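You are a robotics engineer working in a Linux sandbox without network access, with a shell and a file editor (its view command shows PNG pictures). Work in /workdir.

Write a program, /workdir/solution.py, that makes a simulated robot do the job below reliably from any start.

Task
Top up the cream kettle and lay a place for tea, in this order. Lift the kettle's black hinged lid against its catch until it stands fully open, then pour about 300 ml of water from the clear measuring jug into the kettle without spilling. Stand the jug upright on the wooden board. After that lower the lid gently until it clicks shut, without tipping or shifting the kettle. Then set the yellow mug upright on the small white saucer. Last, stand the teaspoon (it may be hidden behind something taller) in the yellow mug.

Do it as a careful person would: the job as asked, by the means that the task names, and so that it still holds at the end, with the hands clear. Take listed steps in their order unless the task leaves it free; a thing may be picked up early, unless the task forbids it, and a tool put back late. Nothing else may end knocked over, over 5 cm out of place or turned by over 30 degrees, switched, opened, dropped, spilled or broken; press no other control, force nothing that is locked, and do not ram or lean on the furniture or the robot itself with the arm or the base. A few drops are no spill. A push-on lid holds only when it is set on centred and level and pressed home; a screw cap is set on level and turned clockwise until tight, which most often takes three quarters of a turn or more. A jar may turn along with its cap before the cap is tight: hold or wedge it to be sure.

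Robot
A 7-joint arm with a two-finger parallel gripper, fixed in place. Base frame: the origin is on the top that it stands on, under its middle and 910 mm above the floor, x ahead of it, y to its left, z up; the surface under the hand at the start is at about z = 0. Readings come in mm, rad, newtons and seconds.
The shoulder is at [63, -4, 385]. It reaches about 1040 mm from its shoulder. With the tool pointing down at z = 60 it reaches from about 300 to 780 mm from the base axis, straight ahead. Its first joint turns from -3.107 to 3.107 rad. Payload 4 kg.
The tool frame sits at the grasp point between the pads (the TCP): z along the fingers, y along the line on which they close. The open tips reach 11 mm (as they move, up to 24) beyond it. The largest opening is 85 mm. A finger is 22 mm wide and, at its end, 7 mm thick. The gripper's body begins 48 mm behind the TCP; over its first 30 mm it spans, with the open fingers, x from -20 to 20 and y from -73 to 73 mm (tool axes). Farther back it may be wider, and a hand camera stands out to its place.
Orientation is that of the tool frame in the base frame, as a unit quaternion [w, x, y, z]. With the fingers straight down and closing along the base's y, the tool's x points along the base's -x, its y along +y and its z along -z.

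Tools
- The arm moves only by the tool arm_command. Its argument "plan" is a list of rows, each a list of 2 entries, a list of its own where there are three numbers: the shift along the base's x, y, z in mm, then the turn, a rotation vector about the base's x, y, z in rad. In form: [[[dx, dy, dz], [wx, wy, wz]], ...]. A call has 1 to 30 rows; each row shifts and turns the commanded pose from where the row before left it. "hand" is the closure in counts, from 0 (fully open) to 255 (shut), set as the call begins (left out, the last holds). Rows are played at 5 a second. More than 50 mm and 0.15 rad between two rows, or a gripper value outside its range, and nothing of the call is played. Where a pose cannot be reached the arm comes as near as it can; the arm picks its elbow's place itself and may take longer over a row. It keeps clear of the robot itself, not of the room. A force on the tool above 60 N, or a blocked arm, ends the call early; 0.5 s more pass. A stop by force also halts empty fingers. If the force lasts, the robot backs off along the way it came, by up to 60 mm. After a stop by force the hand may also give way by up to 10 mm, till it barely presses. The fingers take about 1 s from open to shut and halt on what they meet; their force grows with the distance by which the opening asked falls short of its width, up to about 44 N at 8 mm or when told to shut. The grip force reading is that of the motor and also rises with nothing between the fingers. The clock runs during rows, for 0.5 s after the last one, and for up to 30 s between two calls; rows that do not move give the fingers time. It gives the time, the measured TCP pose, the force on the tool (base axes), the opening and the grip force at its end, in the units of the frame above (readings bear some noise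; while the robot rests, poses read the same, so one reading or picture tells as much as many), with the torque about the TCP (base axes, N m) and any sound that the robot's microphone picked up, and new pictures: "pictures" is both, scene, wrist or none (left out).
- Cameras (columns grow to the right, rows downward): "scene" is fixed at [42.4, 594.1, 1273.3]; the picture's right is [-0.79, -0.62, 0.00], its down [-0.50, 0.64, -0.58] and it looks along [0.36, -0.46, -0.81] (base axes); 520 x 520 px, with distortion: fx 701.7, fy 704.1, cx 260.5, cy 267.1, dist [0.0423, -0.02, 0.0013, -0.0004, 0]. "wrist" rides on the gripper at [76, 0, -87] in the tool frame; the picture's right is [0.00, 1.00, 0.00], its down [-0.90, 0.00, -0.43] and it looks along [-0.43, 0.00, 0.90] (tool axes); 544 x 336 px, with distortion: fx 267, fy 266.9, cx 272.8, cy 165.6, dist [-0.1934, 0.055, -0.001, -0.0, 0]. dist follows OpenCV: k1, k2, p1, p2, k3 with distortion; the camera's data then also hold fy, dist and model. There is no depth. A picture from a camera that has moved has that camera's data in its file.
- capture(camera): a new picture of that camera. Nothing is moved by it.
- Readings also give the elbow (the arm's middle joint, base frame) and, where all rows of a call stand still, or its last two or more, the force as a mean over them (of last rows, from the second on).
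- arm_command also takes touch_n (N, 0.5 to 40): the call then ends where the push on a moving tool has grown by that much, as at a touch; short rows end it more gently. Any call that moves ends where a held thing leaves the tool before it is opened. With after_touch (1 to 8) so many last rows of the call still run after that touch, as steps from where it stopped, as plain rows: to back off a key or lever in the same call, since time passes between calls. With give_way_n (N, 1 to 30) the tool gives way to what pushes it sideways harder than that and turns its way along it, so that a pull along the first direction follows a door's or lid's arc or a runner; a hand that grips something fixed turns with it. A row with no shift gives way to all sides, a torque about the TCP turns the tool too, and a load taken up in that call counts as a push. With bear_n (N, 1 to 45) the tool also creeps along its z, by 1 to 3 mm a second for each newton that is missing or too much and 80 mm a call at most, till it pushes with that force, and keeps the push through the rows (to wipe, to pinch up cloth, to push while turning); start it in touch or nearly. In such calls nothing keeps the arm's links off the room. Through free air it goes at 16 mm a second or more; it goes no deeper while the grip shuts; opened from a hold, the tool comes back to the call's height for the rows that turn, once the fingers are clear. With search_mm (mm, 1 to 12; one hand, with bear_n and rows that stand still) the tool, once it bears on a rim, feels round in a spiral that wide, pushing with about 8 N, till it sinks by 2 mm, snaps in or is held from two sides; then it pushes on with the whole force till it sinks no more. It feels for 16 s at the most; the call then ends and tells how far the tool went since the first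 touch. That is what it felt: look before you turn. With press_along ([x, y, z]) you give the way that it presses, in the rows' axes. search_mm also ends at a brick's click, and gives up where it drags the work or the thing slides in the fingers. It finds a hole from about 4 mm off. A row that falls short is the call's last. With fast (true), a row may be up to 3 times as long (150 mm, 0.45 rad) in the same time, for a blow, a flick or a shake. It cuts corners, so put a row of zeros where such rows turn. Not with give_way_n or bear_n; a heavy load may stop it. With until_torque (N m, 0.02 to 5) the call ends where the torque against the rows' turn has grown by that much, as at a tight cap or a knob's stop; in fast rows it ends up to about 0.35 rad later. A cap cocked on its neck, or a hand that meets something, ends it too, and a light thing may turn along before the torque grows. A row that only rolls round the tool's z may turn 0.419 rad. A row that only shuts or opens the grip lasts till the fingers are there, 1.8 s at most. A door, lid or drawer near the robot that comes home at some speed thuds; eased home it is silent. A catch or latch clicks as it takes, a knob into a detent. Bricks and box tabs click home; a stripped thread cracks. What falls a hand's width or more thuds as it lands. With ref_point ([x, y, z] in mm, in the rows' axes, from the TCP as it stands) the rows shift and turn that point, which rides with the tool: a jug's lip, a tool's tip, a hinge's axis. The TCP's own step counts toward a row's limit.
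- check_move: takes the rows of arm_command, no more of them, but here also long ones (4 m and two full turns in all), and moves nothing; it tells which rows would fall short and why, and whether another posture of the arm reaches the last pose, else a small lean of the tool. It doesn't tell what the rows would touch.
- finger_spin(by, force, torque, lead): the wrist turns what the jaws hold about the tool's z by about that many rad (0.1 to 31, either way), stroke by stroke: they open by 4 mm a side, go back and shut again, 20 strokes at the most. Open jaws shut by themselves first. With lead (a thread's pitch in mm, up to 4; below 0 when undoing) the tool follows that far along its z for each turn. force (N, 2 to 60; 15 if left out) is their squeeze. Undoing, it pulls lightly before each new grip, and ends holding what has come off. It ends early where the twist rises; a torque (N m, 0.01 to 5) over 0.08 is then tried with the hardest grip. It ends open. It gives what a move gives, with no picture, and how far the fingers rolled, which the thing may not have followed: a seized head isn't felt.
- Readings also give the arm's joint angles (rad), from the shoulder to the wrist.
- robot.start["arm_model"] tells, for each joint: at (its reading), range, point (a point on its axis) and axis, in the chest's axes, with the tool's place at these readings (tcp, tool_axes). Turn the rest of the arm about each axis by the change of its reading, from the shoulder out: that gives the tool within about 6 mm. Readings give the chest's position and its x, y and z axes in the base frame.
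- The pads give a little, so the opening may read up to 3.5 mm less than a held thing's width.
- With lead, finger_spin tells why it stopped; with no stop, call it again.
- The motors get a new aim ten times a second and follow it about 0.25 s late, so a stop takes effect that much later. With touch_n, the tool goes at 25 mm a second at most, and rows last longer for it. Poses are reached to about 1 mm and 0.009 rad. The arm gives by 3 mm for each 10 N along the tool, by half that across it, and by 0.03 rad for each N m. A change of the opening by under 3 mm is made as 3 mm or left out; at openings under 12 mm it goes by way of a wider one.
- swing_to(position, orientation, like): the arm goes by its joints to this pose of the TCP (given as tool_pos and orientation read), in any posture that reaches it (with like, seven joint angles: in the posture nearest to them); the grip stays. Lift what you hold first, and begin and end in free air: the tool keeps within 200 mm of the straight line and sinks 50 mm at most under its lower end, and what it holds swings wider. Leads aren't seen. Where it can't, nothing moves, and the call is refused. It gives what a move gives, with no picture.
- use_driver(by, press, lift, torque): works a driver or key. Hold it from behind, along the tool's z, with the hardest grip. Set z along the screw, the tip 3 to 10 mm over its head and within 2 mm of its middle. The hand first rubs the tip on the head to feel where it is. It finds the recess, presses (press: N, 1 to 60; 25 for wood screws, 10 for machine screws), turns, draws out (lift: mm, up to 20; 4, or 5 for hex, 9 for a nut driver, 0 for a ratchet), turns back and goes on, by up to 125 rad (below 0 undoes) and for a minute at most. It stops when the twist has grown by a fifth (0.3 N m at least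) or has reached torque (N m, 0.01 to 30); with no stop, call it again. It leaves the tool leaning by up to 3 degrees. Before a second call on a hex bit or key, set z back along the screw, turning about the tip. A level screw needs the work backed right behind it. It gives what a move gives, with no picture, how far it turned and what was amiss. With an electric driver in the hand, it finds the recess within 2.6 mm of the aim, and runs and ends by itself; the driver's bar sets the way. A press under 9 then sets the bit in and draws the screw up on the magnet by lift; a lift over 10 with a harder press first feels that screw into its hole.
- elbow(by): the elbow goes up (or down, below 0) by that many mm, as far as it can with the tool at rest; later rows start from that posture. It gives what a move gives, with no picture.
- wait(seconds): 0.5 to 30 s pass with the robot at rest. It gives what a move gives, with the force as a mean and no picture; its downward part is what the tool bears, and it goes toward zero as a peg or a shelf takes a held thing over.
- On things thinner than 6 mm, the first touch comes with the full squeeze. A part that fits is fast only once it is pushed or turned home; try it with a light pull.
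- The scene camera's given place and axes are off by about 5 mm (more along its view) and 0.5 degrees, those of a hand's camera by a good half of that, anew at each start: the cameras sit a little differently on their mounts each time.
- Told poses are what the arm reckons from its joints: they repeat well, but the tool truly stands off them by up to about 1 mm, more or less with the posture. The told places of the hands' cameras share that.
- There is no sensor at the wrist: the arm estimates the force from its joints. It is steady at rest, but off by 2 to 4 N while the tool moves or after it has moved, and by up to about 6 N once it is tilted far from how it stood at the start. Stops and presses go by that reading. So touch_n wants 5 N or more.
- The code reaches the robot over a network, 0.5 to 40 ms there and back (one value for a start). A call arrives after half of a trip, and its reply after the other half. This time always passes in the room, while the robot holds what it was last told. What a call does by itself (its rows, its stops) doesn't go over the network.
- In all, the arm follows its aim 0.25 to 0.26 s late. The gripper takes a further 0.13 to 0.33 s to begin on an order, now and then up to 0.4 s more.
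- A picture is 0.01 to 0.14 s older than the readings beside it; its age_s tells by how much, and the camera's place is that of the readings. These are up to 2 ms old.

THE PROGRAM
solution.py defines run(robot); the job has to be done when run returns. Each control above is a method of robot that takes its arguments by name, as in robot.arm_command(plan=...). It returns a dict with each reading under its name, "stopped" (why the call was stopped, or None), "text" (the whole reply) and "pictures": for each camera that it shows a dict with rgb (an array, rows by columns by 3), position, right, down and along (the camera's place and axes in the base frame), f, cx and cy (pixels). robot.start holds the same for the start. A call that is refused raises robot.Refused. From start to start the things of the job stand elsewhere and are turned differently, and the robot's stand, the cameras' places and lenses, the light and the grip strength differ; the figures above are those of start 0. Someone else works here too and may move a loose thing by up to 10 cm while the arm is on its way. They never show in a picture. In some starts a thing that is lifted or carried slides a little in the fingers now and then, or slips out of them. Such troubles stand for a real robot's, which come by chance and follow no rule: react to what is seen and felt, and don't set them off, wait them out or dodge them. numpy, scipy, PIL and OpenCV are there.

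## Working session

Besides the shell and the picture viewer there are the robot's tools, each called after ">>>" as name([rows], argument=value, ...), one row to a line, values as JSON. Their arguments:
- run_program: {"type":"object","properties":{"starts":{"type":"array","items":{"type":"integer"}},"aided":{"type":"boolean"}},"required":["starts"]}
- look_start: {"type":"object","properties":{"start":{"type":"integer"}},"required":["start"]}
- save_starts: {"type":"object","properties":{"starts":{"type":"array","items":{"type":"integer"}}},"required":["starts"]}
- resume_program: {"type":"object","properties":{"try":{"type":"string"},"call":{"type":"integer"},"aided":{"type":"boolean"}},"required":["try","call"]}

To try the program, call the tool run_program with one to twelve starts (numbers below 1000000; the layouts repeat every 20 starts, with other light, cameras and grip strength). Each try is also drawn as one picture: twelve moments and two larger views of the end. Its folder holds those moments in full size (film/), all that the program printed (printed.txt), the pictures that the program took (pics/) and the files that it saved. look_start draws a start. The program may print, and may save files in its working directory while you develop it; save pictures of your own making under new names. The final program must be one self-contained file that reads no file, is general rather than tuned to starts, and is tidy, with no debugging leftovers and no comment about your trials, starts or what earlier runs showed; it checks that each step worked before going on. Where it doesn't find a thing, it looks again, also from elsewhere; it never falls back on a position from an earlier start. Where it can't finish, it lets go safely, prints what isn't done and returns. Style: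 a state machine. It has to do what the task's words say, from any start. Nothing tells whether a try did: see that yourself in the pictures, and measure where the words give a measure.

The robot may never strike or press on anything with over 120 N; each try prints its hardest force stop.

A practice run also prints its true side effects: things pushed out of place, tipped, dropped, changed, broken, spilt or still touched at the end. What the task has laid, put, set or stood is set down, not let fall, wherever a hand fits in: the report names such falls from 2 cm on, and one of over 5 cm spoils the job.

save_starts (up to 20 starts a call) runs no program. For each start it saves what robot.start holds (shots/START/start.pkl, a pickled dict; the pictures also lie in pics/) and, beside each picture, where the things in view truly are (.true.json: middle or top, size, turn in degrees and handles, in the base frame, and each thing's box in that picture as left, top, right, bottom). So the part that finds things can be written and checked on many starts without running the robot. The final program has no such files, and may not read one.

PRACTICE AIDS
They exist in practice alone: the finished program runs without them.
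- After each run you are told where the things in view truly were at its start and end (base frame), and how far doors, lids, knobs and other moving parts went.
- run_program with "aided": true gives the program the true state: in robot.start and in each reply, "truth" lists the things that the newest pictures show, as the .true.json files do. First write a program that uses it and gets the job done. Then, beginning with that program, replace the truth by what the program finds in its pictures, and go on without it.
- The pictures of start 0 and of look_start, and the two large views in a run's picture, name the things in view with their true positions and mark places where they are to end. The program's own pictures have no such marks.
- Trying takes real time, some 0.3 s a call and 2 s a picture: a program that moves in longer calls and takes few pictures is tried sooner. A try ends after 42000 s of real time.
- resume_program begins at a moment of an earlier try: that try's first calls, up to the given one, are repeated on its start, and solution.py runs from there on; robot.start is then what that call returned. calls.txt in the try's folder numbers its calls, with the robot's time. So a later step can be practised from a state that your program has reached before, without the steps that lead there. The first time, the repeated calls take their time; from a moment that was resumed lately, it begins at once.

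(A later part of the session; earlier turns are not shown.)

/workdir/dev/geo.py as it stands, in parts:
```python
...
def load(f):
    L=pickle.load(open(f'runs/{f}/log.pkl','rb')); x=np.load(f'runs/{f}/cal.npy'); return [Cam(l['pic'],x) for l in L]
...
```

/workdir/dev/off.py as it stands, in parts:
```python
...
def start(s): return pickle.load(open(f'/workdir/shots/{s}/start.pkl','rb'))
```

>>> run_program(starts=[80,81,83,84,85,86,87,88,89,90,95,99])

```text
start 80: the program ran to its end; ended at 491 s after 235 calls; force stops 0; side effects: none; picture: runs/026_start80/film.png
truly, at the start (base frame, mm): kettle lid middle [609.0, -27.0, 199.0], turned to -0.0 degrees (shut 0.0, open 82.0); measuring jug middle [374.0, 135.0, 73.0], turned 56.0 degrees; kettle middle [610.0, 1.0, 98.0], turned 90.0 degrees; board top [380.0, -130.0, 14.0], turned 0.0 degrees; mug middle [602.0, -219.0, 48.0], turned 145.0 degrees; saucer top [827.0, -240.0, 6.0], turned -84.0 degrees; teaspoon middle [579.0, 261.0, 7.0], turned -135.0 degrees; dish soap cap middle [193.0, -274.0, 183.0], turned -110.0 degrees
truly, at the end (base frame, mm): kettle lid middle [610.0, -26.0, 199.0], turned to -0.0 degrees (shut 0.0, open 82.0); measuring jug middle [367.0, -128.0, 87.0], turned 163.0 degrees; kettle middle [611.0, 2.0, 98.0], turned 89.0 degrees; mug middle [837.0, -224.0, 54.0], turned 57.0 degrees; saucer top [827.0, -240.0, 6.0], turned -84.0 degrees; teaspoon middle [842.0, -235.0, 74.0], turned -169.0 degrees; mug yellow top [827.0, -239.0, 13.0], turned 57.0 degrees; saucer middle [827.0, -240.0, 10.0], turned -84.0 degrees; cereal bowl middle [800.0, -410.0, 34.0], turned 0.0 degrees; kettle base middle [862.0, -30.0, 12.0], turned 0.0 degrees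; kettle switch middle [708.0, 25.0, 22.0], turned to 0.0 degrees (shut 0.0, open 14.0); ramekin middle [615.0, -480.0, 23.0], turned 0.0 degrees; dish rack middle [1150.0, -310.0, 63.0], turned 0.0 degrees; kettle base cord middle [906.0, 146.0, 6.0]
truly, parts that move: kettle lid turns from 0 (shut) to 82 (open) degrees: -0 at the start, -0 to 82 on the way, -0 at the end; kettle switch turns from 0 (shut) to 14 (open) degrees: -0 at the start, -0 to -0 on the way, 0 at the end; tap lever turns from 0 (shut) to 40 (open) degrees: 0 at the start, 0 to 0 on the way, 0 at the end; tap temperature dial turns from 0 (shut) to 60 (open) degrees: 0 at the start, 0 to 0 on the way, 0 at the end; tap spout turns from 0 (shut) to -55 (open) degrees: 0 at the start, 0 to 0 on the way, 0 at the end
Poured about 292 ml, by the water level in the jug

start 81: the program ran to its end; ended at 574 s after 274 calls; force stops 0; side effects: none; picture: runs/026_start81/film.png
truly, at the start (base frame, mm): kettle lid middle [687.0, 100.0, 199.0], turned to -0.0 degrees (shut 0.0, open 82.0); measuring jug middle [368.0, 208.0, 73.0], turned 126.0 degrees; kettle middle [694.0, 73.0, 98.0], turned -75.0 degrees; board top [430.0, -80.0, 14.0], turned 0.0 degrees; mug middle [707.0, -194.0, 48.0], turned 83.0 degrees; saucer top [850.0, -180.0, 6.0], turned 0.0 degrees; teaspoon middle [669.0, 308.0, 7.0], turned -142.0 degrees; dish soap cap middle [243.0, -224.0, 183.0], turned -110.0 degrees; dish soap bottle middle [243.0, -224.0, 95.0], turned -110.0 degrees; tap spout middle [2.0, -312.0, 310.0], turned to 0.0 degrees (shut 0.0, open -55.0)
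truly, at the end (base frame, mm): kettle lid middle [688.0, 99.0, 199.0], turned to -0.0 degrees (shut 0.0, open 82.0); measuring jug middle [439.0, -73.0, 87.0], turned 31.0 degrees; kettle middle [695.0, 72.0, 98.0], turned -74.0 degrees; mug middle [862.0, -189.0, 54.0], turned -31.0 degrees; saucer top [850.0, -180.0, 6.0], turned 0.0 degrees; teaspoon middle [863.0, -175.0, 74.0], turned -166.0 degrees; mug yellow top [847.0, -179.0, 13.0], turned -31.0 degrees; saucer middle [850.0, -180.0, 10.0], turned 0.0 degrees; cereal bowl middle [850.0, -360.0, 34.0], turned 0.0 degrees; kettle base middle [912.0, 20.0, 12.0], turned 0.0 degrees; ramekin middle [665.0, -430.0, 23.0], turned 0.0 degrees; dish rack middle [1200.0, -260.0, 63.0], turned 0.0 degrees
truly, parts that move: kettle lid turns from 0 (shut) to 82 (open) degrees: -0 at the start, -0 to 82 on the way, -0 at the end; tap spout turns from 0 (shut) to -55 (open) degrees: 0 at the start, 0 to 0 on the way, 0 at the end; kettle switch turns from 0 (shut) to 14 (open) degrees: -0 at the start, -0 to -0 on the way, 0 at the end; tap lever turns from 0 (shut) to 40 (open) degrees: 0 at the start, 0 to 0 on the way, 0 at the end; tap temperature dial turns from 0 (shut) to 60 (open) degrees: 0 at the start, 0 to 0 on the way, 0 at the end
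Poured about 311 ml, by the water level in the jug
take_mug: the arm was stopped: stopped in row 8: the held thing left the tool; the commanded pose is now the measured one

start 83: the program ran to its end; ended at 492 s after 232 calls; force stops 0; side effects: none; picture: runs/026_start83/film.png
truly, at the start (base frame, mm): kettle lid middle [630.0, -30.0, 199.0], turned to -0.0 degrees (shut 0.0, open 82.0); measuring jug middle [444.0, 75.0, 73.0], turned -97.0 degrees; kettle middle [630.0, -58.0, 98.0], turned -89.0 degrees; board top [380.0, -130.0, 14.0], turned 0.0 degrees; mug middle [639.0, -371.0, 48.0], turned -169.0 degrees; saucer top [800.0, -230.0, 6.0], turned 0.0 degrees; teaspoon middle [583.0, 218.0, 7.0], turned 12.0 degrees; mug yellow top [657.0, -368.0, 7.0], turned -169.0 degrees
truly, at the end (base frame, mm): kettle lid middle [631.0, -31.0, 199.0], turned to -0.0 degrees (shut 0.0, open 82.0); measuring jug middle [393.0, -117.0, 87.0], turned 17.0 degrees; kettle middle [631.0, -59.0, 98.0], turned -88.0 degrees; mug middle [786.0, -234.0, 54.0], turned -164.0 degrees; saucer top [800.0, -230.0, 6.0], turned 0.0 degrees; teaspoon middle [820.0, -229.0, 74.0], turned -179.0 degrees; mug yellow top [804.0, -229.0, 13.0], turned -164.0 degrees; saucer middle [800.0, -230.0, 10.0], turned 0.0 degrees; cereal bowl middle [800.0, -410.0, 34.0], turned 0.0 degrees; kettle base middle [862.0, -30.0, 12.0], turned 0.0 degrees; kettle switch middle [535.0, -87.0, 22.0], turned to 0.0 degrees (shut 0.0, open 14.0); ramekin middle [615.0, -480.0, 23.0], turned 0.0 degrees; dish rack middle [1150.0, -310.0, 63.0], turned 0.0 degrees
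truly, parts that move: kettle lid turns from 0 (shut) to 82 (open) degrees: -0 at the start, -0 to 82 on the way, -0 at the end; kettle switch turns from 0 (shut) to 14 (open) degrees: -0 at the start, -0 to -0 on the way, 0 at the end; tap lever turns from 0 (shut) to 40 (open) degrees: 0 at the start, 0 to 0 on the way, 0 at the end; tap temperature dial turns from 0 (shut) to 60 (open) degrees: 0 at the start, 0 to 0 on the way, 0 at the end
Poured about 321 ml, by the water level in the jug

start 84: the program ran to its end; ended at 512 s after 250 calls; force stops 0; side effects: none; picture: runs/026_start84/film.png
truly, at the start (base frame, mm): kettle lid middle [659.0, -27.0, 199.0], turned to -0.0 degrees (shut 0.0, open 82.0); measuring jug middle [445.0, 197.0, 73.0], turned 167.0 degrees; kettle middle [660.0, 1.0, 98.0], turned 90.0 degrees; board top [453.0, -122.0, 14.0], turned 103.0 degrees; mug middle [679.0, -228.0, 48.0], turned 77.0 degrees; saucer top [850.0, -230.0, 6.0], turned 0.0 degrees; teaspoon middle [676.0, 237.0, 7.0], turned 40.0 degrees; mug yellow top [675.0, -245.0, 7.0], turned 77.0 degrees
truly, at the end (base frame, mm): kettle lid middle [659.0, -27.0, 199.0], turned to -0.0 degrees (shut 0.0, open 82.0); measuring jug middle [440.0, -122.0, 87.0], turned 177.0 degrees; kettle middle [660.0, 1.0, 98.0], turned 90.0 degrees; mug middle [854.0, -218.0, 54.0], turned 62.0 degrees; saucer top [850.0, -230.0, 6.0], turned 0.0 degrees; teaspoon middle [861.0, -233.0, 74.0], turned 179.0 degrees; mug yellow top [846.0, -233.0, 13.0], turned 62.0 degrees; saucer middle [850.0, -230.0, 10.0], turned 0.0 degrees; cereal bowl middle [850.0, -410.0, 34.0], turned 0.0 degrees; kettle base middle [912.0, -30.0, 12.0], turned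 0.0 degrees; kettle switch middle [757.0, 25.0, 22.0], turned to 0.0 degrees (shut 0.0, open 14.0); ramekin middle [665.0, -480.0, 23.0], turned 0.0 degrees; dish rack middle [1200.0, -310.0, 63.0], turned 0.0 degrees; wooden board middle [453.0, -122.0, 7.0], turned 103.0 degrees; kettle base cord middle [956.0, 146.0, 6.0]
truly, parts that move: kettle lid turns from 0 (shut) to 82 (open) degrees: -0 at the start, -0 to 82 on the way, -0 at the end; kettle switch turns from 0 (shut) to 14 (open) degrees: -0 at the start, -0 to -0 on the way, 0 at the end; tap lever turns from 0 (shut) to 40 (open) degrees: 0 at the start, 0 to 0 on the way, 0 at the end; tap temperature dial turns from 0 (shut) to 60 (open) degrees: 0 at the start, 0 to 0 on the way, 0 at the end; tap spout turns from 0 (shut) to -55 (open) degrees: 0 at the start, 0 to 0 on the way, 0 at the end
Poured about 322 ml, by the water level in the jug
take_spoon: the fingers missed their grip on the spoon

start 85: the program ran to its end; ended at 433 s after 211 calls; force stops 0; side effects: none; picture: runs/026_start85/film.png
truly, at the start (base frame, mm): kettle lid middle [709.0, 23.0, 199.0], turned to -0.0 degrees (shut 0.0, open 82.0); measuring jug middle [380.0, 128.0, 73.0], turned -28.0 degrees; kettle middle [710.0, 51.0, 98.0], turned 90.0 degrees; board top [480.0, -80.0, 14.0], turned 0.0 degrees; mug middle [723.0, -203.0, 48.0], turned -119.0 degrees; saucer top [900.0, -180.0, 6.0], turned 0.0 degrees; teaspoon middle [671.0, 316.0, 7.0], turned -45.0 degrees
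truly, at the end (base frame, mm): kettle lid middle [709.0, 24.0, 199.0], turned to -0.0 degrees (shut 0.0, open 82.0); measuring jug middle [463.0, -83.0, 87.0], turned -180.0 degrees; kettle middle [710.0, 52.0, 98.0], turned 90.0 degrees; mug middle [889.0, -195.0, 54.0], turned -123.0 degrees; saucer top [900.0, -180.0, 6.0], turned 0.0 degrees; teaspoon middle [923.0, -169.0, 80.0], turned -155.0 degrees; mug yellow top [899.0, -180.0, 13.0], turned -123.0 degrees; saucer middle [900.0, -180.0, 10.0], turned 0.0 degrees; cereal bowl middle [900.0, -360.0, 34.0], turned 0.0 degrees; kettle base middle [962.0, 20.0, 12.0], turned 0.0 degrees; kettle switch middle [807.0, 75.0, 22.0], turned to 0.0 degrees (shut 0.0, open 14.0); ramekin middle [715.0, -430.0, 23.0], turned 0.0 degrees; dish rack middle [1250.0, -260.0, 63.0], turned 0.0 degrees
truly, parts that move: kettle lid turns from 0 (shut) to 82 (open) degrees: -0 at the start, -0 to 82 on the way, -0 at the end; tap spout turns from 0 (shut) to -55 (open) degrees: 0 at the start, 0 to 0 on the way, 0 at the end; tap lever turns from 0 (shut) to 40 (open) degrees: 0 at the start, 0 to 0 on the way, 0 at the end; tap temperature dial turns from 0 (shut) to 60 (open) degrees: 0 at the start, 0 to 0 on the way, 0 at the end; kettle switch turns from 0 (shut) to 14 (open) degrees: -0 at the start, -0 to -0 on the way, 0 at the end
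Poured about 320 ml, by the water level in the jug

start 86: the program ran to its end; ended at 397 s after 195 calls; force stops 0; side effects: none; picture: runs/026_start86/film.png
truly, at the start (base frame, mm): kettle lid middle [690.0, 81.0, 199.0], turned to -0.0 degrees (shut 0.0, open 82.0); measuring jug middle [368.0, 196.0, 73.0], turned -135.0 degrees; kettle middle [684.0, 109.0, 98.0], turned 102.0 degrees; board top [363.0, -65.0, 14.0], turned 7.0 degrees; mug middle [690.0, -166.0, 48.0], turned 76.0 degrees; saucer top [850.0, -180.0, 6.0], turned 0.0 degrees; teaspoon middle [656.0, 299.0, 7.0], turned -25.0 degrees; dish soap cap middle [243.0, -224.0, 183.0], turned -110.0 degrees
truly, at the end (base frame, mm): kettle lid middle [690.0, 81.0, 199.0], turned to -0.0 degrees (shut 0.0, open 82.0); measuring jug middle [346.0, -51.0, 87.0], turned 154.0 degrees; kettle middle [684.0, 108.0, 98.0], turned 102.0 degrees; mug middle [856.0, -166.0, 54.0], turned 75.0 degrees; saucer top [850.0, -180.0, 6.0], turned 0.0 degrees; teaspoon middle [873.0, -179.0, 78.0], turned -167.0 degrees; mug yellow top [851.0, -184.0, 13.0], turned 75.0 degrees; saucer middle [850.0, -180.0, 10.0], turned 0.0 degrees; cereal bowl middle [850.0, -360.0, 34.0], turned 0.0 degrees; kettle base middle [912.0, 20.0, 12.0], turned 0.0 degrees; ramekin middle [665.0, -430.0, 23.0], turned 0.0 degrees; kettle switch middle [774.0, 152.0, 22.0], turned to 0.0 degrees (shut 0.0, open 14.0); dish rack middle [1200.0, -260.0, 63.0], turned 0.0 degrees; kettle base cord middle [956.0, 196.0, 6.0]
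truly, parts that move: kettle lid turns from 0 (shut) to 82 (open) degrees: -0 at the start, -0 to 82 on the way, -0 at the end; tap lever turns from 0 (shut) to 40 (open) degrees: 0 at the start, 0 to 0 on the way, 0 at the end; tap temperature dial turns from 0 (shut) to 60 (open) degrees: 0 at the start, 0 to 0 on the way, 0 at the end; tap spout turns from 0 (shut) to -55 (open) degrees: 0 at the start, 0 to 0 on the way, 0 at the end; kettle switch turns from 0 (shut) to 14 (open) degrees: -0 at the start, -0 to -0 on the way, 0 at the end; hand soap pump slides from 0 (shut) to 14 (open) mm: -0 at the start, -0 to -0 on the way, -0 at the end
Poured about 319 ml, by the water level in the jug

start 87: the program ran to its end; ended at 472 s after 227 calls; force stops 0; side effects: none; picture: runs/026_start87/film.png
truly, at the start (base frame, mm): kettle lid middle [609.0, 23.0, 199.0], turned to -0.0 degrees (shut 0.0, open 82.0); measuring jug middle [335.0, 167.0, 73.0], turned 57.0 degrees; kettle middle [610.0, 51.0, 98.0], turned 90.0 degrees; board top [380.0, -80.0, 14.0], turned 0.0 degrees; mug middle [630.0, -245.0, 48.0], turned 96.0 degrees; saucer top [800.0, -180.0, 6.0], turned 0.0 degrees; teaspoon middle [696.0, 253.0, 7.0], turned 124.0 degrees
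truly, at the end (base frame, mm): kettle lid middle [610.0, 24.0, 199.0], turned to -0.0 degrees (shut 0.0, open 82.0); measuring jug middle [394.0, -74.0, 87.0], turned 14.0 degrees; kettle middle [610.0, 52.0, 98.0], turned 90.0 degrees; mug middle [789.0, -168.0, 54.0], turned 135.0 degrees; saucer top [800.0, -180.0, 6.0], turned 0.0 degrees; teaspoon middle [815.0, -173.0, 74.0], turned -150.0 degrees; mug yellow top [802.0, -181.0, 13.0], turned 135.0 degrees; saucer middle [800.0, -180.0, 10.0], turned 0.0 degrees; cereal bowl middle [800.0, -360.0, 34.0], turned 0.0 degrees; kettle base middle [862.0, 20.0, 12.0], turned 0.0 degrees; kettle switch middle [707.0, 75.0, 22.0], turned to 0.0 degrees (shut 0.0, open 14.0); ramekin middle [615.0, -430.0, 23.0], turned 0.0 degrees; dish rack middle [1150.0, -260.0, 63.0], turned 0.0 degrees; kettle base cord middle [906.0, 196.0, 6.0]; wooden board middle [380.0, -80.0, 7.0], turned 0.0 degrees
truly, parts that move: kettle lid turns from 0 (shut) to 82 (open) degrees: -0 at the start, -0 to 82 on the way, -0 at the end; kettle switch turns from 0 (shut) to 14 (open) degrees: -0 at the start, -0 to -0 on the way, 0 at the end; tap lever turns from 0 (shut) to 40 (open) degrees: 0 at the start, 0 to 0 on the way, 0 at the end; tap temperature dial turns from 0 (shut) to 60 (open) degrees: 0 at the start, 0 to 0 on the way, 0 at the end
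Poured about 318 ml, by the water level in the jug

start 88: the program ran to its end; ended at 514 s after 245 calls; force stops 0; side effects: none; picture: runs/026_start88/film.png
truly, at the start (base frame, mm): kettle lid middle [724.0, 42.0, 199.0], turned to -0.0 degrees (shut 0.0, open 82.0); measuring jug middle [440.0, 190.0, 73.0], turned 106.0 degrees; kettle middle [722.0, 14.0, 98.0], turned -94.0 degrees; board top [506.0, -62.0, 14.0], turned 97.0 degrees; mug middle [724.0, -273.0, 48.0], turned -144.0 degrees; saucer top [900.0, -168.0, 6.0], turned -93.0 degrees; teaspoon middle [669.0, 260.0, 7.0], turned 10.0 degrees; mug yellow top [739.0, -263.0, 7.0], turned -144.0 degrees; dish soap cap middle [293.0, -224.0, 183.0], turned -110.0 degrees; dish soap bottle middle [293.0, -224.0, 95.0], turned -110.0 degrees
truly, at the end (base frame, mm): kettle lid middle [724.0, 41.0, 199.0], turned to -0.0 degrees (shut 0.0, open 82.0); measuring jug middle [520.0, -54.0, 87.0], turned 38.0 degrees; kettle middle [721.0, 13.0, 98.0], turned -95.0 degrees; mug middle [906.0, -182.0, 54.0], turned -68.0 degrees; saucer top [900.0, -168.0, 6.0], turned -93.0 degrees; teaspoon middle [921.0, -163.0, 77.0], turned -170.0 degrees; mug yellow top [899.0, -165.0, 13.0], turned -68.0 degrees; saucer middle [900.0, -168.0, 10.0], turned -93.0 degrees; cereal bowl middle [900.0, -360.0, 34.0], turned 0.0 degrees; kettle base middle [962.0, 20.0, 12.0], turned 0.0 degrees; kettle switch middle [623.0, -3.0, 22.0], turned to 0.0 degrees (shut 0.0, open 14.0); ramekin middle [715.0, -430.0, 23.0], turned 0.0 degrees; dish rack middle [1250.0, -260.0, 63.0], turned 0.0 degrees; wooden board middle [506.0, -62.0, 7.0], turned 97.0 degrees; kettle base cord middle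 [1006.0, 196.0, 6.0]
truly, parts that move: kettle lid turns from 0 (shut) to 82 (open) degrees: -0 at the start, -0 to 82 on the way, -0 at the end; tap spout turns from 0 (shut) to -55 (open) degrees: 0 at the start, 0 to 0 on the way, 0 at the end; tap lever turns from 0 (shut) to 40 (open) degrees: 0 at the start, 0 to 0 on the way, 0 at the end; kettle switch turns from 0 (shut) to 14 (open) degrees: -0 at the start, -0 to -0 on the way, 0 at the end; tap temperature dial turns from 0 (shut) to 60 (open) degrees: 0 at the start, 0 to 0 on the way, 0 at the end
Poured about 283 ml, by the water level in the jug
take_mug: the mug is gone from under the fingers

start 89: the program ran to its end; ended at 1113 s after 670 calls; force stops 0; side effects: jug tipped; spilled 94 ml or g; jug was dropped, not set down; something was spilt; picture: runs/026_start89/film.png
truly, at the start (base frame, mm): kettle lid middle [659.0, 23.0, 199.0], turned to -0.0 degrees (shut 0.0, open 82.0); measuring jug middle [404.0, 154.0, 73.0], turned -151.0 degrees; kettle middle [660.0, 51.0, 98.0], turned 90.0 degrees; board top [420.0, -64.0, 14.0], turned 179.0 degrees; mug middle [672.0, -148.0, 48.0], turned 123.0 degrees; saucer top [842.0, -187.0, 6.0], turned 98.0 degrees; teaspoon middle [753.0, 296.0, 7.0], turned 141.0 degrees; mug yellow top [682.0, -163.0, 7.0], turned 123.0 degrees
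truly, at the end (base frame, mm): kettle lid middle [659.0, 73.0, 256.0], turned to 81.8 degrees (shut 0.0, open 82.0); kettle middle [660.0, 52.0, 98.0], turned 90.0 degrees; board top [420.0, -64.0, 14.0], turned 179.0 degrees; mug middle [672.0, -148.0, 48.0], turned 123.0 degrees; saucer top [842.0, -187.0, 6.0], turned 98.0 degrees; teaspoon middle [753.0, 296.0, 7.0], turned 141.0 degrees; dish soap cap middle [243.0, -224.0, 183.0], turned -110.0 degrees; dish soap bottle middle [243.0, -224.0, 95.0], turned -110.0 degrees; tap spout middle [2.0, -312.0, 310.0], turned to 0.0 degrees (shut 0.0, open -55.0); dish brush middle [418.0, -397.0, -22.0], turned 32.0 degrees; tap temperature dial middle [59.0, -215.0, 94.0], turned to 0.0 degrees (shut 0.0, open 60.0); lettuce scrap middle [405.0, -437.0, 3.0], turned -24.0 degrees; wooden board middle [420.0, -64.0, 7.0], turned 179.0 degrees; blender jar middle [249.0, -378.0, -101.0], turned 0.0 degrees
truly, parts that move: kettle lid turns from 0 (shut) to 82 (open) degrees: -0 at the start, -0 to 81.9 on the way, 81.8 at the end; kettle switch turns from 0 (shut) to 14 (open) degrees: -0 at the start, -0 to -0 on the way, 0 at the end; tap lever turns from 0 (shut) to 40 (open) degrees: 0 at the start, 0 to 0 on the way, 0 at the end; tap temperature dial turns from 0 (shut) to 60 (open) degrees: 0 at the start, 0 to 0 on the way, 0 at the end; tap spout turns from 0 (shut) to -55 (open) degrees: 0 at the start, 0 to 0 on the way, 0 at the end
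stand_jug: no way to carry it was found
stand_jug: no way to carry it was found
take_jug: the jug was not found
take_jug: the jug was not found
take_jug: the jug was not found
take_jug: the jug was not found
take_jug: the jug was not found
take_jug: the jug was not found
take_jug: the jug was not found
Not done: stand the jug on the board, shut the lid, set the mug on the saucer, stand the spoon in the mug

start 90: the program ran to its end; ended at 511 s after 244 calls; force stops 0; side effects: none; picture: runs/026_start90/film.png
truly, at the start (base frame, mm): kettle lid middle [627.0, -67.0, 199.0], turned to -0.0 degrees (shut 0.0, open 82.0); measuring jug middle [399.0, 170.0, 73.0], turned 40.0 degrees; kettle middle [628.0, -39.0, 98.0], turned 90.0 degrees; board top [380.0, -80.0, 14.0], turned 0.0 degrees; mug middle [631.0, -230.0, 48.0], turned -145.0 degrees; saucer top [805.0, -163.0, 6.0], turned 88.0 degrees; teaspoon middle [659.0, 193.0, 7.0], turned -19.0 degrees; mug yellow top [646.0, -220.0, 7.0], turned -145.0 degrees
truly, at the end (base frame, mm): kettle lid middle [628.0, -67.0, 199.0], turned to -0.0 degrees (shut 0.0, open 82.0); measuring jug middle [397.0, -79.0, 87.0], turned -2.0 degrees; kettle middle [628.0, -39.0, 98.0], turned 90.0 degrees; mug middle [792.0, -173.0, 54.0], turned -150.0 degrees; saucer top [805.0, -163.0, 6.0], turned 88.0 degrees; teaspoon middle [823.0, -156.0, 75.0], turned -150.0 degrees; mug yellow top [807.0, -164.0, 13.0], turned -150.0 degrees; saucer middle [805.0, -163.0, 10.0], turned 88.0 degrees; kettle switch middle [725.0, -15.0, 22.0], turned to 0.0 degrees (shut 0.0, open 14.0); cereal bowl middle [800.0, -360.0, 34.0], turned 0.0 degrees; kettle base middle [862.0, 20.0, 12.0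], turned 0.0 degrees; ramekin middle [615.0, -430.0, 23.0], turned 0.0 degrees; dish rack middle [1150.0, -260.0, 63.0], turned 0.0 degrees; kettle base cord middle [906.0, 196.0, 6.0]
truly, parts that move: kettle lid turns from 0 (shut) to 82 (open) degrees: -0 at the start, -0 to 82 on the way, -0 at the end; tap temperature dial turns from 0 (shut) to 60 (open) degrees: 0 at the start, 0 to 0 on the way, 0 at the end; kettle switch turns from 0 (shut) to 14 (open) degrees: -0 at the start, -0 to -0 on the way, 0 at the end
Poured about 312 ml, by the water level in the jug
take_spoon: the fingers missed their grip on the spoon

start 95: the program ran to its end; ended at 495 s after 252 calls; force stops 0; side effects: none; picture: runs/026_start95/film.png
truly, at the start (base frame, mm): kettle lid middle [622.0, 73.0, 199.0], turned to -0.0 degrees (shut 0.0, open 82.0); measuring jug middle [274.0, 117.0, 73.0], turned -153.0 degrees; kettle middle [621.0, 45.0, 98.0], turned -90.0 degrees; board top [380.0, -80.0, 14.0], turned 0.0 degrees; mug middle [627.0, -205.0, 48.0], turned -38.0 degrees; saucer top [800.0, -180.0, 6.0], turned 0.0 degrees; teaspoon middle [579.0, 291.0, 7.0], turned 99.0 degrees; dish soap cap middle [193.0, -224.0, 183.0], turned -110.0 degrees; kettle switch middle [525.0, 20.0, 22.0], turned to -0.0 degrees (shut 0.0, open 14.0)
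truly, at the end (base frame, mm): kettle lid middle [622.0, 72.0, 199.0], turned to -0.0 degrees (shut 0.0, open 82.0); measuring jug middle [394.0, -76.0, 87.0], turned 17.0 degrees; kettle middle [621.0, 44.0, 98.0], turned -90.0 degrees; mug middle [798.0, -196.0, 54.0], turned -103.0 degrees; saucer top [800.0, -180.0, 6.0], turned 0.0 degrees; teaspoon middle [818.0, -171.0, 75.0], turned -160.0 degrees; mug yellow top [802.0, -179.0, 13.0], turned -103.0 degrees; saucer middle [800.0, -180.0, 10.0], turned 0.0 degrees; cereal bowl middle [800.0, -360.0, 34.0], turned 0.0 degrees; kettle base middle [862.0, 20.0, 12.0], turned 0.0 degrees; ramekin middle [615.0, -430.0, 23.0], turned 0.0 degrees; kettle switch middle [525.0, 20.0, 22.0], turned to 0.0 degrees (shut 0.0, open 14.0); dish rack middle [1150.0, -260.0, 63.0], turned 0.0 degrees
truly, parts that move: kettle lid turns from 0 (shut) to 82 (open) degrees: -0 at the start, -0 to 82 on the way, -0 at the end; kettle switch turns from 0 (shut) to 14 (open) degrees: -0 at the start, -0 to -0 on the way, 0 at the end; tap lever turns from 0 (shut) to 40 (open) degrees: 0 at the start, 0 to 0 on the way, 0 at the end; tap temperature dial turns from 0 (shut) to 60 (open) degrees: 0 at the start, 0 to 0 on the way, 0 at the end
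take_jug: it is out of the arm's reach
take_jug: it is out of the arm's reach
Poured about 315 ml, by the water level in the jug

start 99: the program ran to its end; ended at 442 s after 224 calls; force stops 0; side effects: none; picture: runs/026_start99/film.png
truly, at the start (base frame, mm): kettle lid middle [594.0, -20.0, 199.0], turned to -0.0 degrees (shut 0.0, open 82.0); measuring jug middle [380.0, 176.0, 73.0], turned 22.0 degrees; kettle middle [593.0, -48.0, 98.0], turned -92.0 degrees; board top [395.0, -79.0, 14.0], turned -90.0 degrees; mug middle [657.0, -278.0, 48.0], turned -117.0 degrees; saucer top [900.0, -188.0, 6.0], turned 179.0 degrees; teaspoon middle [664.0, 235.0, 7.0], turned 13.0 degrees
truly, at the end (base frame, mm): kettle lid middle [593.0, -21.0, 199.0], turned to -0.0 degrees (shut 0.0, open 82.0); measuring jug middle [389.0, -23.0, 87.0], turned 33.0 degrees; kettle middle [592.0, -49.0, 98.0], turned -92.0 degrees; board top [395.0, -79.0, 14.0], turned -90.0 degrees; mug middle [888.0, -202.0, 54.0], turned -121.0 degrees; saucer top [900.0, -188.0, 6.0], turned 179.0 degrees; teaspoon middle [924.0, -182.0, 80.0], turned -176.0 degrees; mug yellow top [897.0, -187.0, 13.0], turned -121.0 degrees; saucer middle [900.0, -188.0, 10.0], turned 179.0 degrees; cereal bowl middle [850.0, -360.0, 34.0], turned 0.0 degrees; kettle base middle [912.0, 20.0, 12.0], turned 0.0 degrees; ramekin middle [665.0, -430.0, 23.0], turned 0.0 degrees; dish rack middle [1200.0, -260.0, 63.0], turned 0.0 degrees; kettle switch middle [494.0, -69.0, 22.0], turned to 0.0 degrees (shut 0.0, open 14.0)
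truly, parts that move: kettle lid turns from 0 (shut) to 82 (open) degrees: -0 at the start, -0 to 82 on the way, -0 at the end; kettle switch turns from 0 (shut) to 14 (open) degrees: -0 at the start, -0 to -0 on the way, 0 at the end; tap lever turns from 0 (shut) to 40 (open) degrees: 0 at the start, 0 to 0 on the way, 0 at the end; tap temperature dial turns from 0 (shut) to 60 (open) degrees: 0 at the start, 0 to 0 on the way, 0 at the end
Poured about 319 ml, by the water level in the jug
take_mug: the mug is gone from under the fingers
```

```bash
cd /workdir; sed -n '60,135p' runs/026_start89/calls.txt | tr '\n' ';'; ls runs/026_start89/pics | grep png | head -40 | tr '\n' ' '
```

```text
60 124.7 s capture;61 126.8 s arm_command;62 128.9 s arm_command;63 129.0 s capture;64 132.1 s arm_command;65 134.1 s arm_command;66 135.2 s arm_command;67 139.1 s arm_command;68 139.2 s capture;69 139.6 s check_move;70 145.8 s arm_command;71 145.8 s capture;72 146.2 s check_move;73 153.0 s arm_command;74 154.7 s arm_command;75 154.7 s capture;76 159.5 s arm_command;77 159.5 s capture;78 166.3 s arm_command;79 171.9 s arm_command;80 172.0 s capture;81 174.2 s arm_command;82 177.7 s wait;83 177.8 s capture;84 181.2 s arm_command;85 181.2 s capture;86 186.1 s arm_command;87 186.2 s capture;88 186.6 s check_move;89 193.6 s arm_command;90 196.2 s arm_command;91 196.3 s capture;92 198.6 s wait;93 198.6 s capture;94 201.0 s wait;95 207.6 s arm_command;96 214.1 s arm_command;97 215.8 s arm_command;98 218.2 s arm_command;99 220.1 s arm_command;100 222.8 s arm_command;101 228.6 s swing_to;102 229.3 s arm_command;103 229.3 s capture;104 229.7 s check_move;105 236.2 s arm_command;106 237.6 s arm_command;107 237.6 s capture;108 238.0 s check_move;109 239.9 s arm_command;110 239.9 s capture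;111 240.3 s check_move;112 242.4 s arm_command;113 242.5 s capture;114 242.9 s check_move;115 249.4 s arm_command;116 254.2 s arm_command;117 254.2 s capture;118 254.5 s check_move;119 257.4 s arm_command;120 257.5 s capture;121 257.8 s check_move;122 260.9 s arm_command;123 260.9 s capture;124 261.3 s check_move;125 264.7 s arm_command;126 264.8 s capture;127 264.9 s check_move;128 268.3 s arm_command;129 268.3 s capture;130 268.5 s check_move;131 272.4 s arm_command;132 272.4 s capture;133 274.2 s arm_command;134 276.6 s swing_to;135 277.4 s arm_command;000_scene.png 000_wrist.png 005_wrist.png 009_wrist.png 012_wrist.png 016_wrist.png 019_wrist.png 023_wrist.png 028_wrist.png 033_wrist.png 038_wrist.png 042_wrist.png 061_wrist.png 065_wrist.png 070_wrist.png 075_wrist.png 079_wrist.png 085_wrist.png 088_wrist.png 093_wrist.png 095_wrist.png 099_wrist.png 103_wrist.png 105_wrist.png 107_wrist.png 112_wrist.png 114_wrist.png 126_wrist.png 131_wrist.png 134_wrist.png 137_wrist.png 142_wrist.png 145_wrist.png 148_wrist.png 152_wrist.png 155_wrist.png 158_wrist.png 162_wrist.png 166_wrist.png 169_wrist.png 
```

View /workdir/runs/026_start89/film.png

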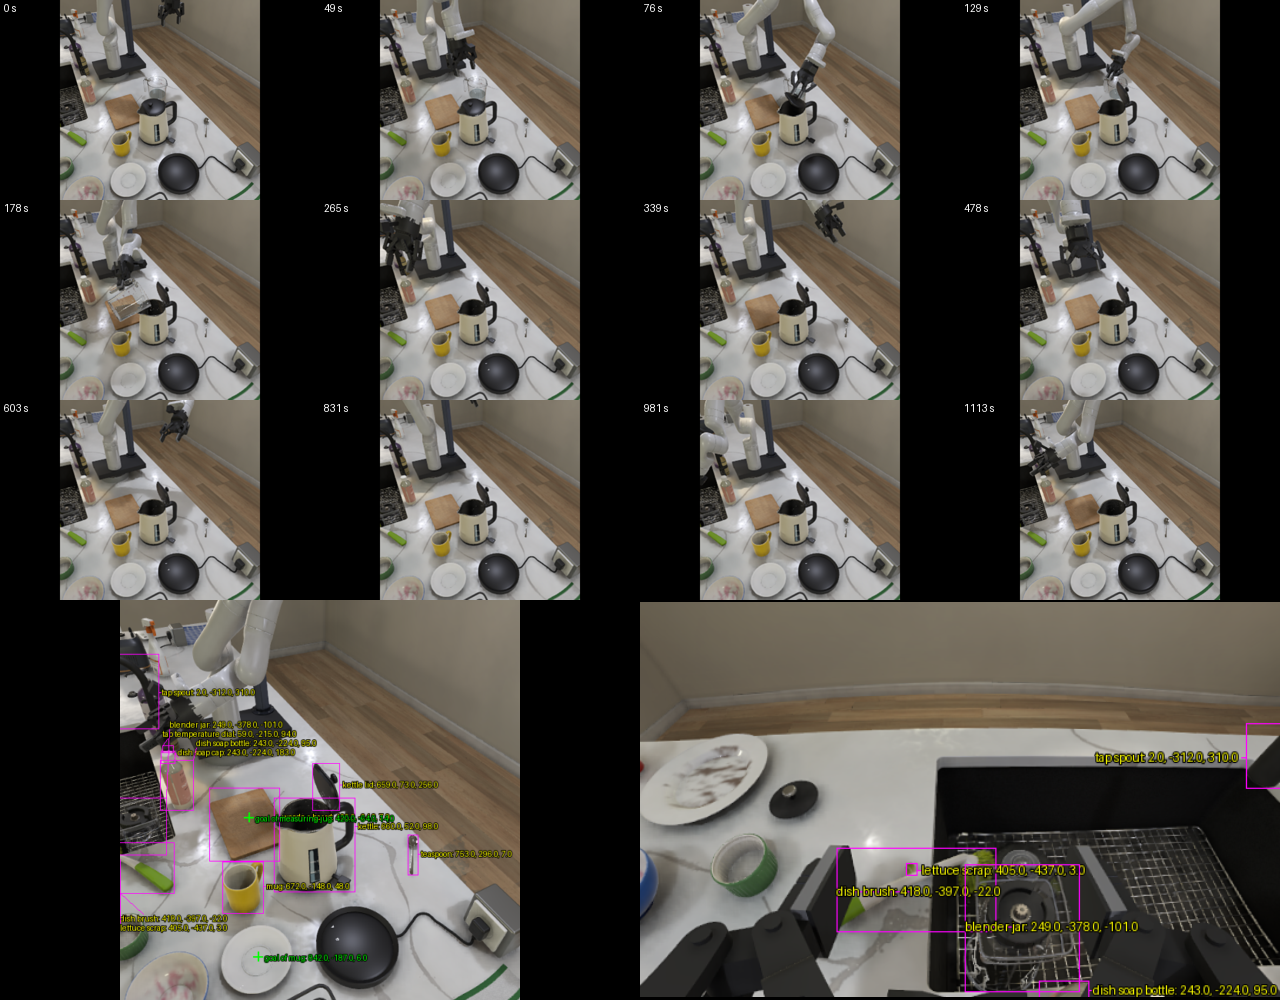

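```bash
cd /workdir && python3 - <<'E'
import cv2,numpy as np,json
ims=[]
for n in ('079','085','088','103','105','107','112','114','126'):
    im=cv2.imread(f'runs/026_start89/pics/{n}_wrist.png'); j=json.load(open(f'runs/026_start89/pics/{n}_wrist.json'))
    cv2.putText(im,f"{n} {j['position']}",(3,14),0,.5,(0,255,255),1); ims.append(im); print(n,j['position'],j['along'])
cv2.imwrite('view/a.png',np.vstack([np.hstack(ims[i:i+3]) for i in (0,3,6)]))
E
```

```text
079 [288.5, 196.4, 223.4] [0.2682, -0.4976, -0.8249]
085 [311.1, 150.7, 403.2] [0.2799, -0.4961, -0.8219]
088 [639.5, 243.4, 424.5] [0.4374, -0.3647, -0.822]
103 [615.6, -5.6, 399.4] [0.5791, -0.7762, -0.249]
105 [614.4, -82.8, 421.9] [0.585, -0.5802, -0.5667]
107 [615.0, -167.9, 433.9] [0.5728, 0.0125, -0.8196]
112 [522.5, 353.9, 423.3] [0.2979, -0.4894, -0.8196]
114 [522.4, 353.9, 422.8] [0.2978, -0.4898, -0.8194]
126 [659.0, 6.6, 526.9] [0.0009, -0.0061, -1.0]
```

View /workdir/view/a.png

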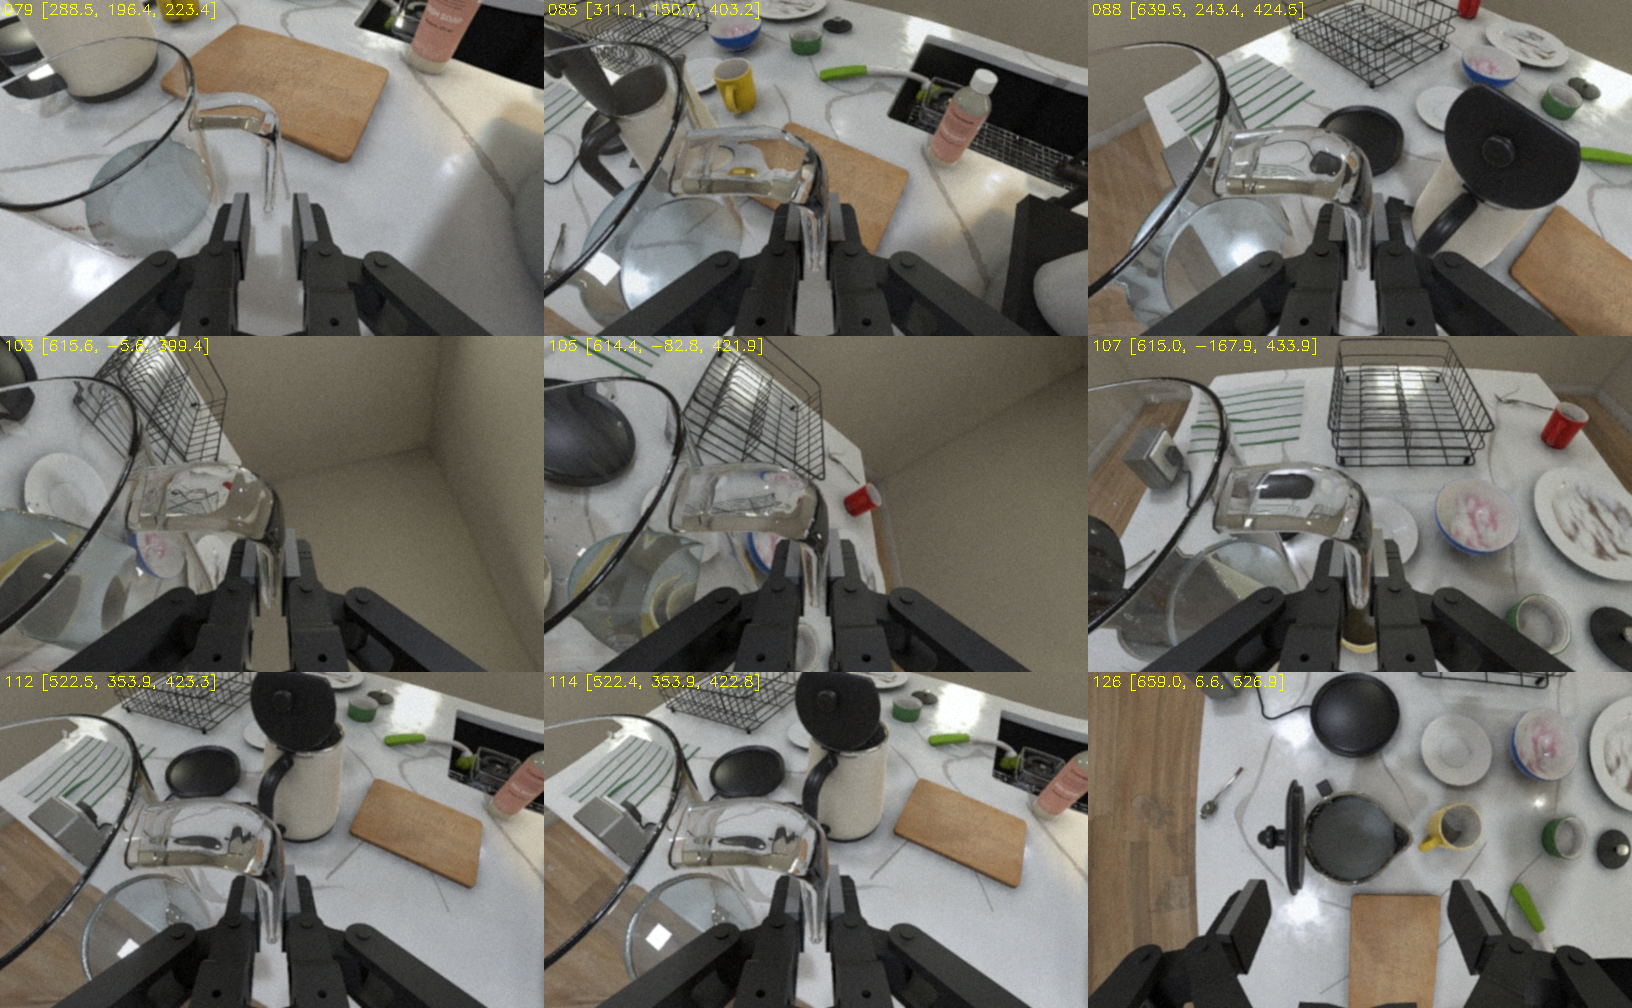

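```bash
cd /workdir && cat > solution.py <<'E'
import pickle
def run(robot):
    s = {k: v for k, v in robot.start.items() if k != 'pictures'}
    pickle.dump(s, open('state.pkl', 'wb')); print(s['tool_pos'], s['joint angles'])
E
```

```text
(no output)
```

>>> resume_program(try="026_start89", call=86)

```text
start 89: the program ran to its end; ended at 186 s after 0 calls; force stops 0; side effects: jug is still touched; picture: runs/027_start89/film.png
truly, at the start (base frame, mm): kettle lid middle [659.0, 23.0, 199.0], turned to -0.0 degrees (shut 0.0, open 82.0); measuring jug middle [404.0, 154.0, 73.0], turned -151.0 degrees; kettle middle [660.0, 51.0, 98.0], turned 90.0 degrees; board top [420.0, -64.0, 14.0], turned 179.0 degrees; mug middle [672.0, -148.0, 48.0], turned 123.0 degrees; saucer top [842.0, -187.0, 6.0], turned 98.0 degrees; teaspoon middle [753.0, 296.0, 7.0], turned 141.0 degrees; mug yellow top [682.0, -163.0, 7.0], turned 123.0 degrees
truly, at the end (base frame, mm): kettle lid middle [659.0, 73.0, 256.0], turned to 81.8 degrees (shut 0.0, open 82.0); measuring jug middle [660.0, -85.0, 313.0], turned -90.0 degrees; kettle middle [660.0, 52.0, 98.0], turned 90.0 degrees; mug middle [672.0, -148.0, 48.0], turned 123.0 degrees; saucer top [842.0, -187.0, 6.0], turned 98.0 degrees; teaspoon middle [753.0, 296.0, 7.0], turned 141.0 degrees; mug yellow top [682.0, -163.0, 7.0], turned 123.0 degrees; saucer middle [842.0, -187.0, 10.0], turned 98.0 degrees; kettle switch middle [756.0, 76.0, 22.0], turned to 0.0 degrees (shut 0.0, open 14.0); cereal bowl middle [850.0, -360.0, 34.0], turned 0.0 degrees; wooden board middle [420.0, -64.0, 7.0], turned 179.0 degrees; ramekin middle [665.0, -430.0, 23.0], turned 0.0 degrees; dish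 soap cap middle [243.0, -224.0, 183.0], turned -110.0 degrees; kettle base middle [912.0, 20.0, 12.0], turned 0.0 degrees
truly, parts that move: kettle lid turns from 0 (shut) to 82 (open) degrees: -0 at the start, -0 to 81.9 on the way, 81.8 at the end; kettle switch turns from 0 (shut) to 14 (open) degrees: -0 at the start, -0 to -0 on the way, 0 at the end; tap lever turns from 0 (shut) to 40 (open) degrees: 0 at the start, 0 to 0 on the way, 0 at the end; tap temperature dial turns from 0 (shut) to 60 (open) degrees: 0 at the start, 0 to 0 on the way, 0 at the end
[652.7, -165.7, 325.0] [-0.812, 0.571, -0.454, 2.093, 0.531, -0.483, -0.07]
```

>>> resume_program(try="026_start89", call=90)

```text
start 89: the program ran to its end; ended at 196 s after 0 calls; force stops 0; side effects: jug is still touched; picture: runs/028_start89/film.png
truly, at the start (base frame, mm): kettle lid middle [659.0, 23.0, 199.0], turned to -0.0 degrees (shut 0.0, open 82.0); measuring jug middle [404.0, 154.0, 73.0], turned -151.0 degrees; kettle middle [660.0, 51.0, 98.0], turned 90.0 degrees; board top [420.0, -64.0, 14.0], turned 179.0 degrees; mug middle [672.0, -148.0, 48.0], turned 123.0 degrees; saucer top [842.0, -187.0, 6.0], turned 98.0 degrees; teaspoon middle [753.0, 296.0, 7.0], turned 141.0 degrees; mug yellow top [682.0, -163.0, 7.0], turned 123.0 degrees
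truly, at the end (base frame, mm): kettle lid middle [659.0, 73.0, 256.0], turned to 81.8 degrees (shut 0.0, open 82.0); measuring jug middle [614.0, 360.0, 302.0], turned -150.0 degrees; kettle middle [660.0, 52.0, 98.0], turned 90.0 degrees; board top [420.0, -64.0, 14.0], turned 179.0 degrees; mug middle [672.0, -148.0, 48.0], turned 123.0 degrees; saucer top [842.0, -187.0, 6.0], turned 98.0 degrees; teaspoon middle [753.0, 296.0, 7.0], turned 141.0 degrees; kettle switch middle [756.0, 76.0, 22.0], turned to 0.0 degrees (shut 0.0, open 14.0)
truly, parts that move: kettle lid turns from 0 (shut) to 82 (open) degrees: -0 at the start, -0 to 81.8 on the way, 81.8 at the end; kettle switch turns from 0 (shut) to 14 (open) degrees: 0 at the start, 0 to 0 on the way, 0 at the end
[542.6, 322.3, 314.7] [1.422, 1.546, 1.89, 0.962, -0.679, 1.662, -1.339]
```

```bash
cd /workdir && cp /tmp/clean2.py solution.py; ls runs | tail -3; cat runs/02[78]_start89/printed.txt
```

```text
026_start99
027_start89
028_start89
[652.7, -165.7, 325.0] [-0.812, 0.571, -0.454, 2.093, 0.531, -0.483, -0.07]
[542.6, 322.3, 314.7] [1.422, 1.546, 1.89, 0.962, -0.679, 1.662, -1.339]
```

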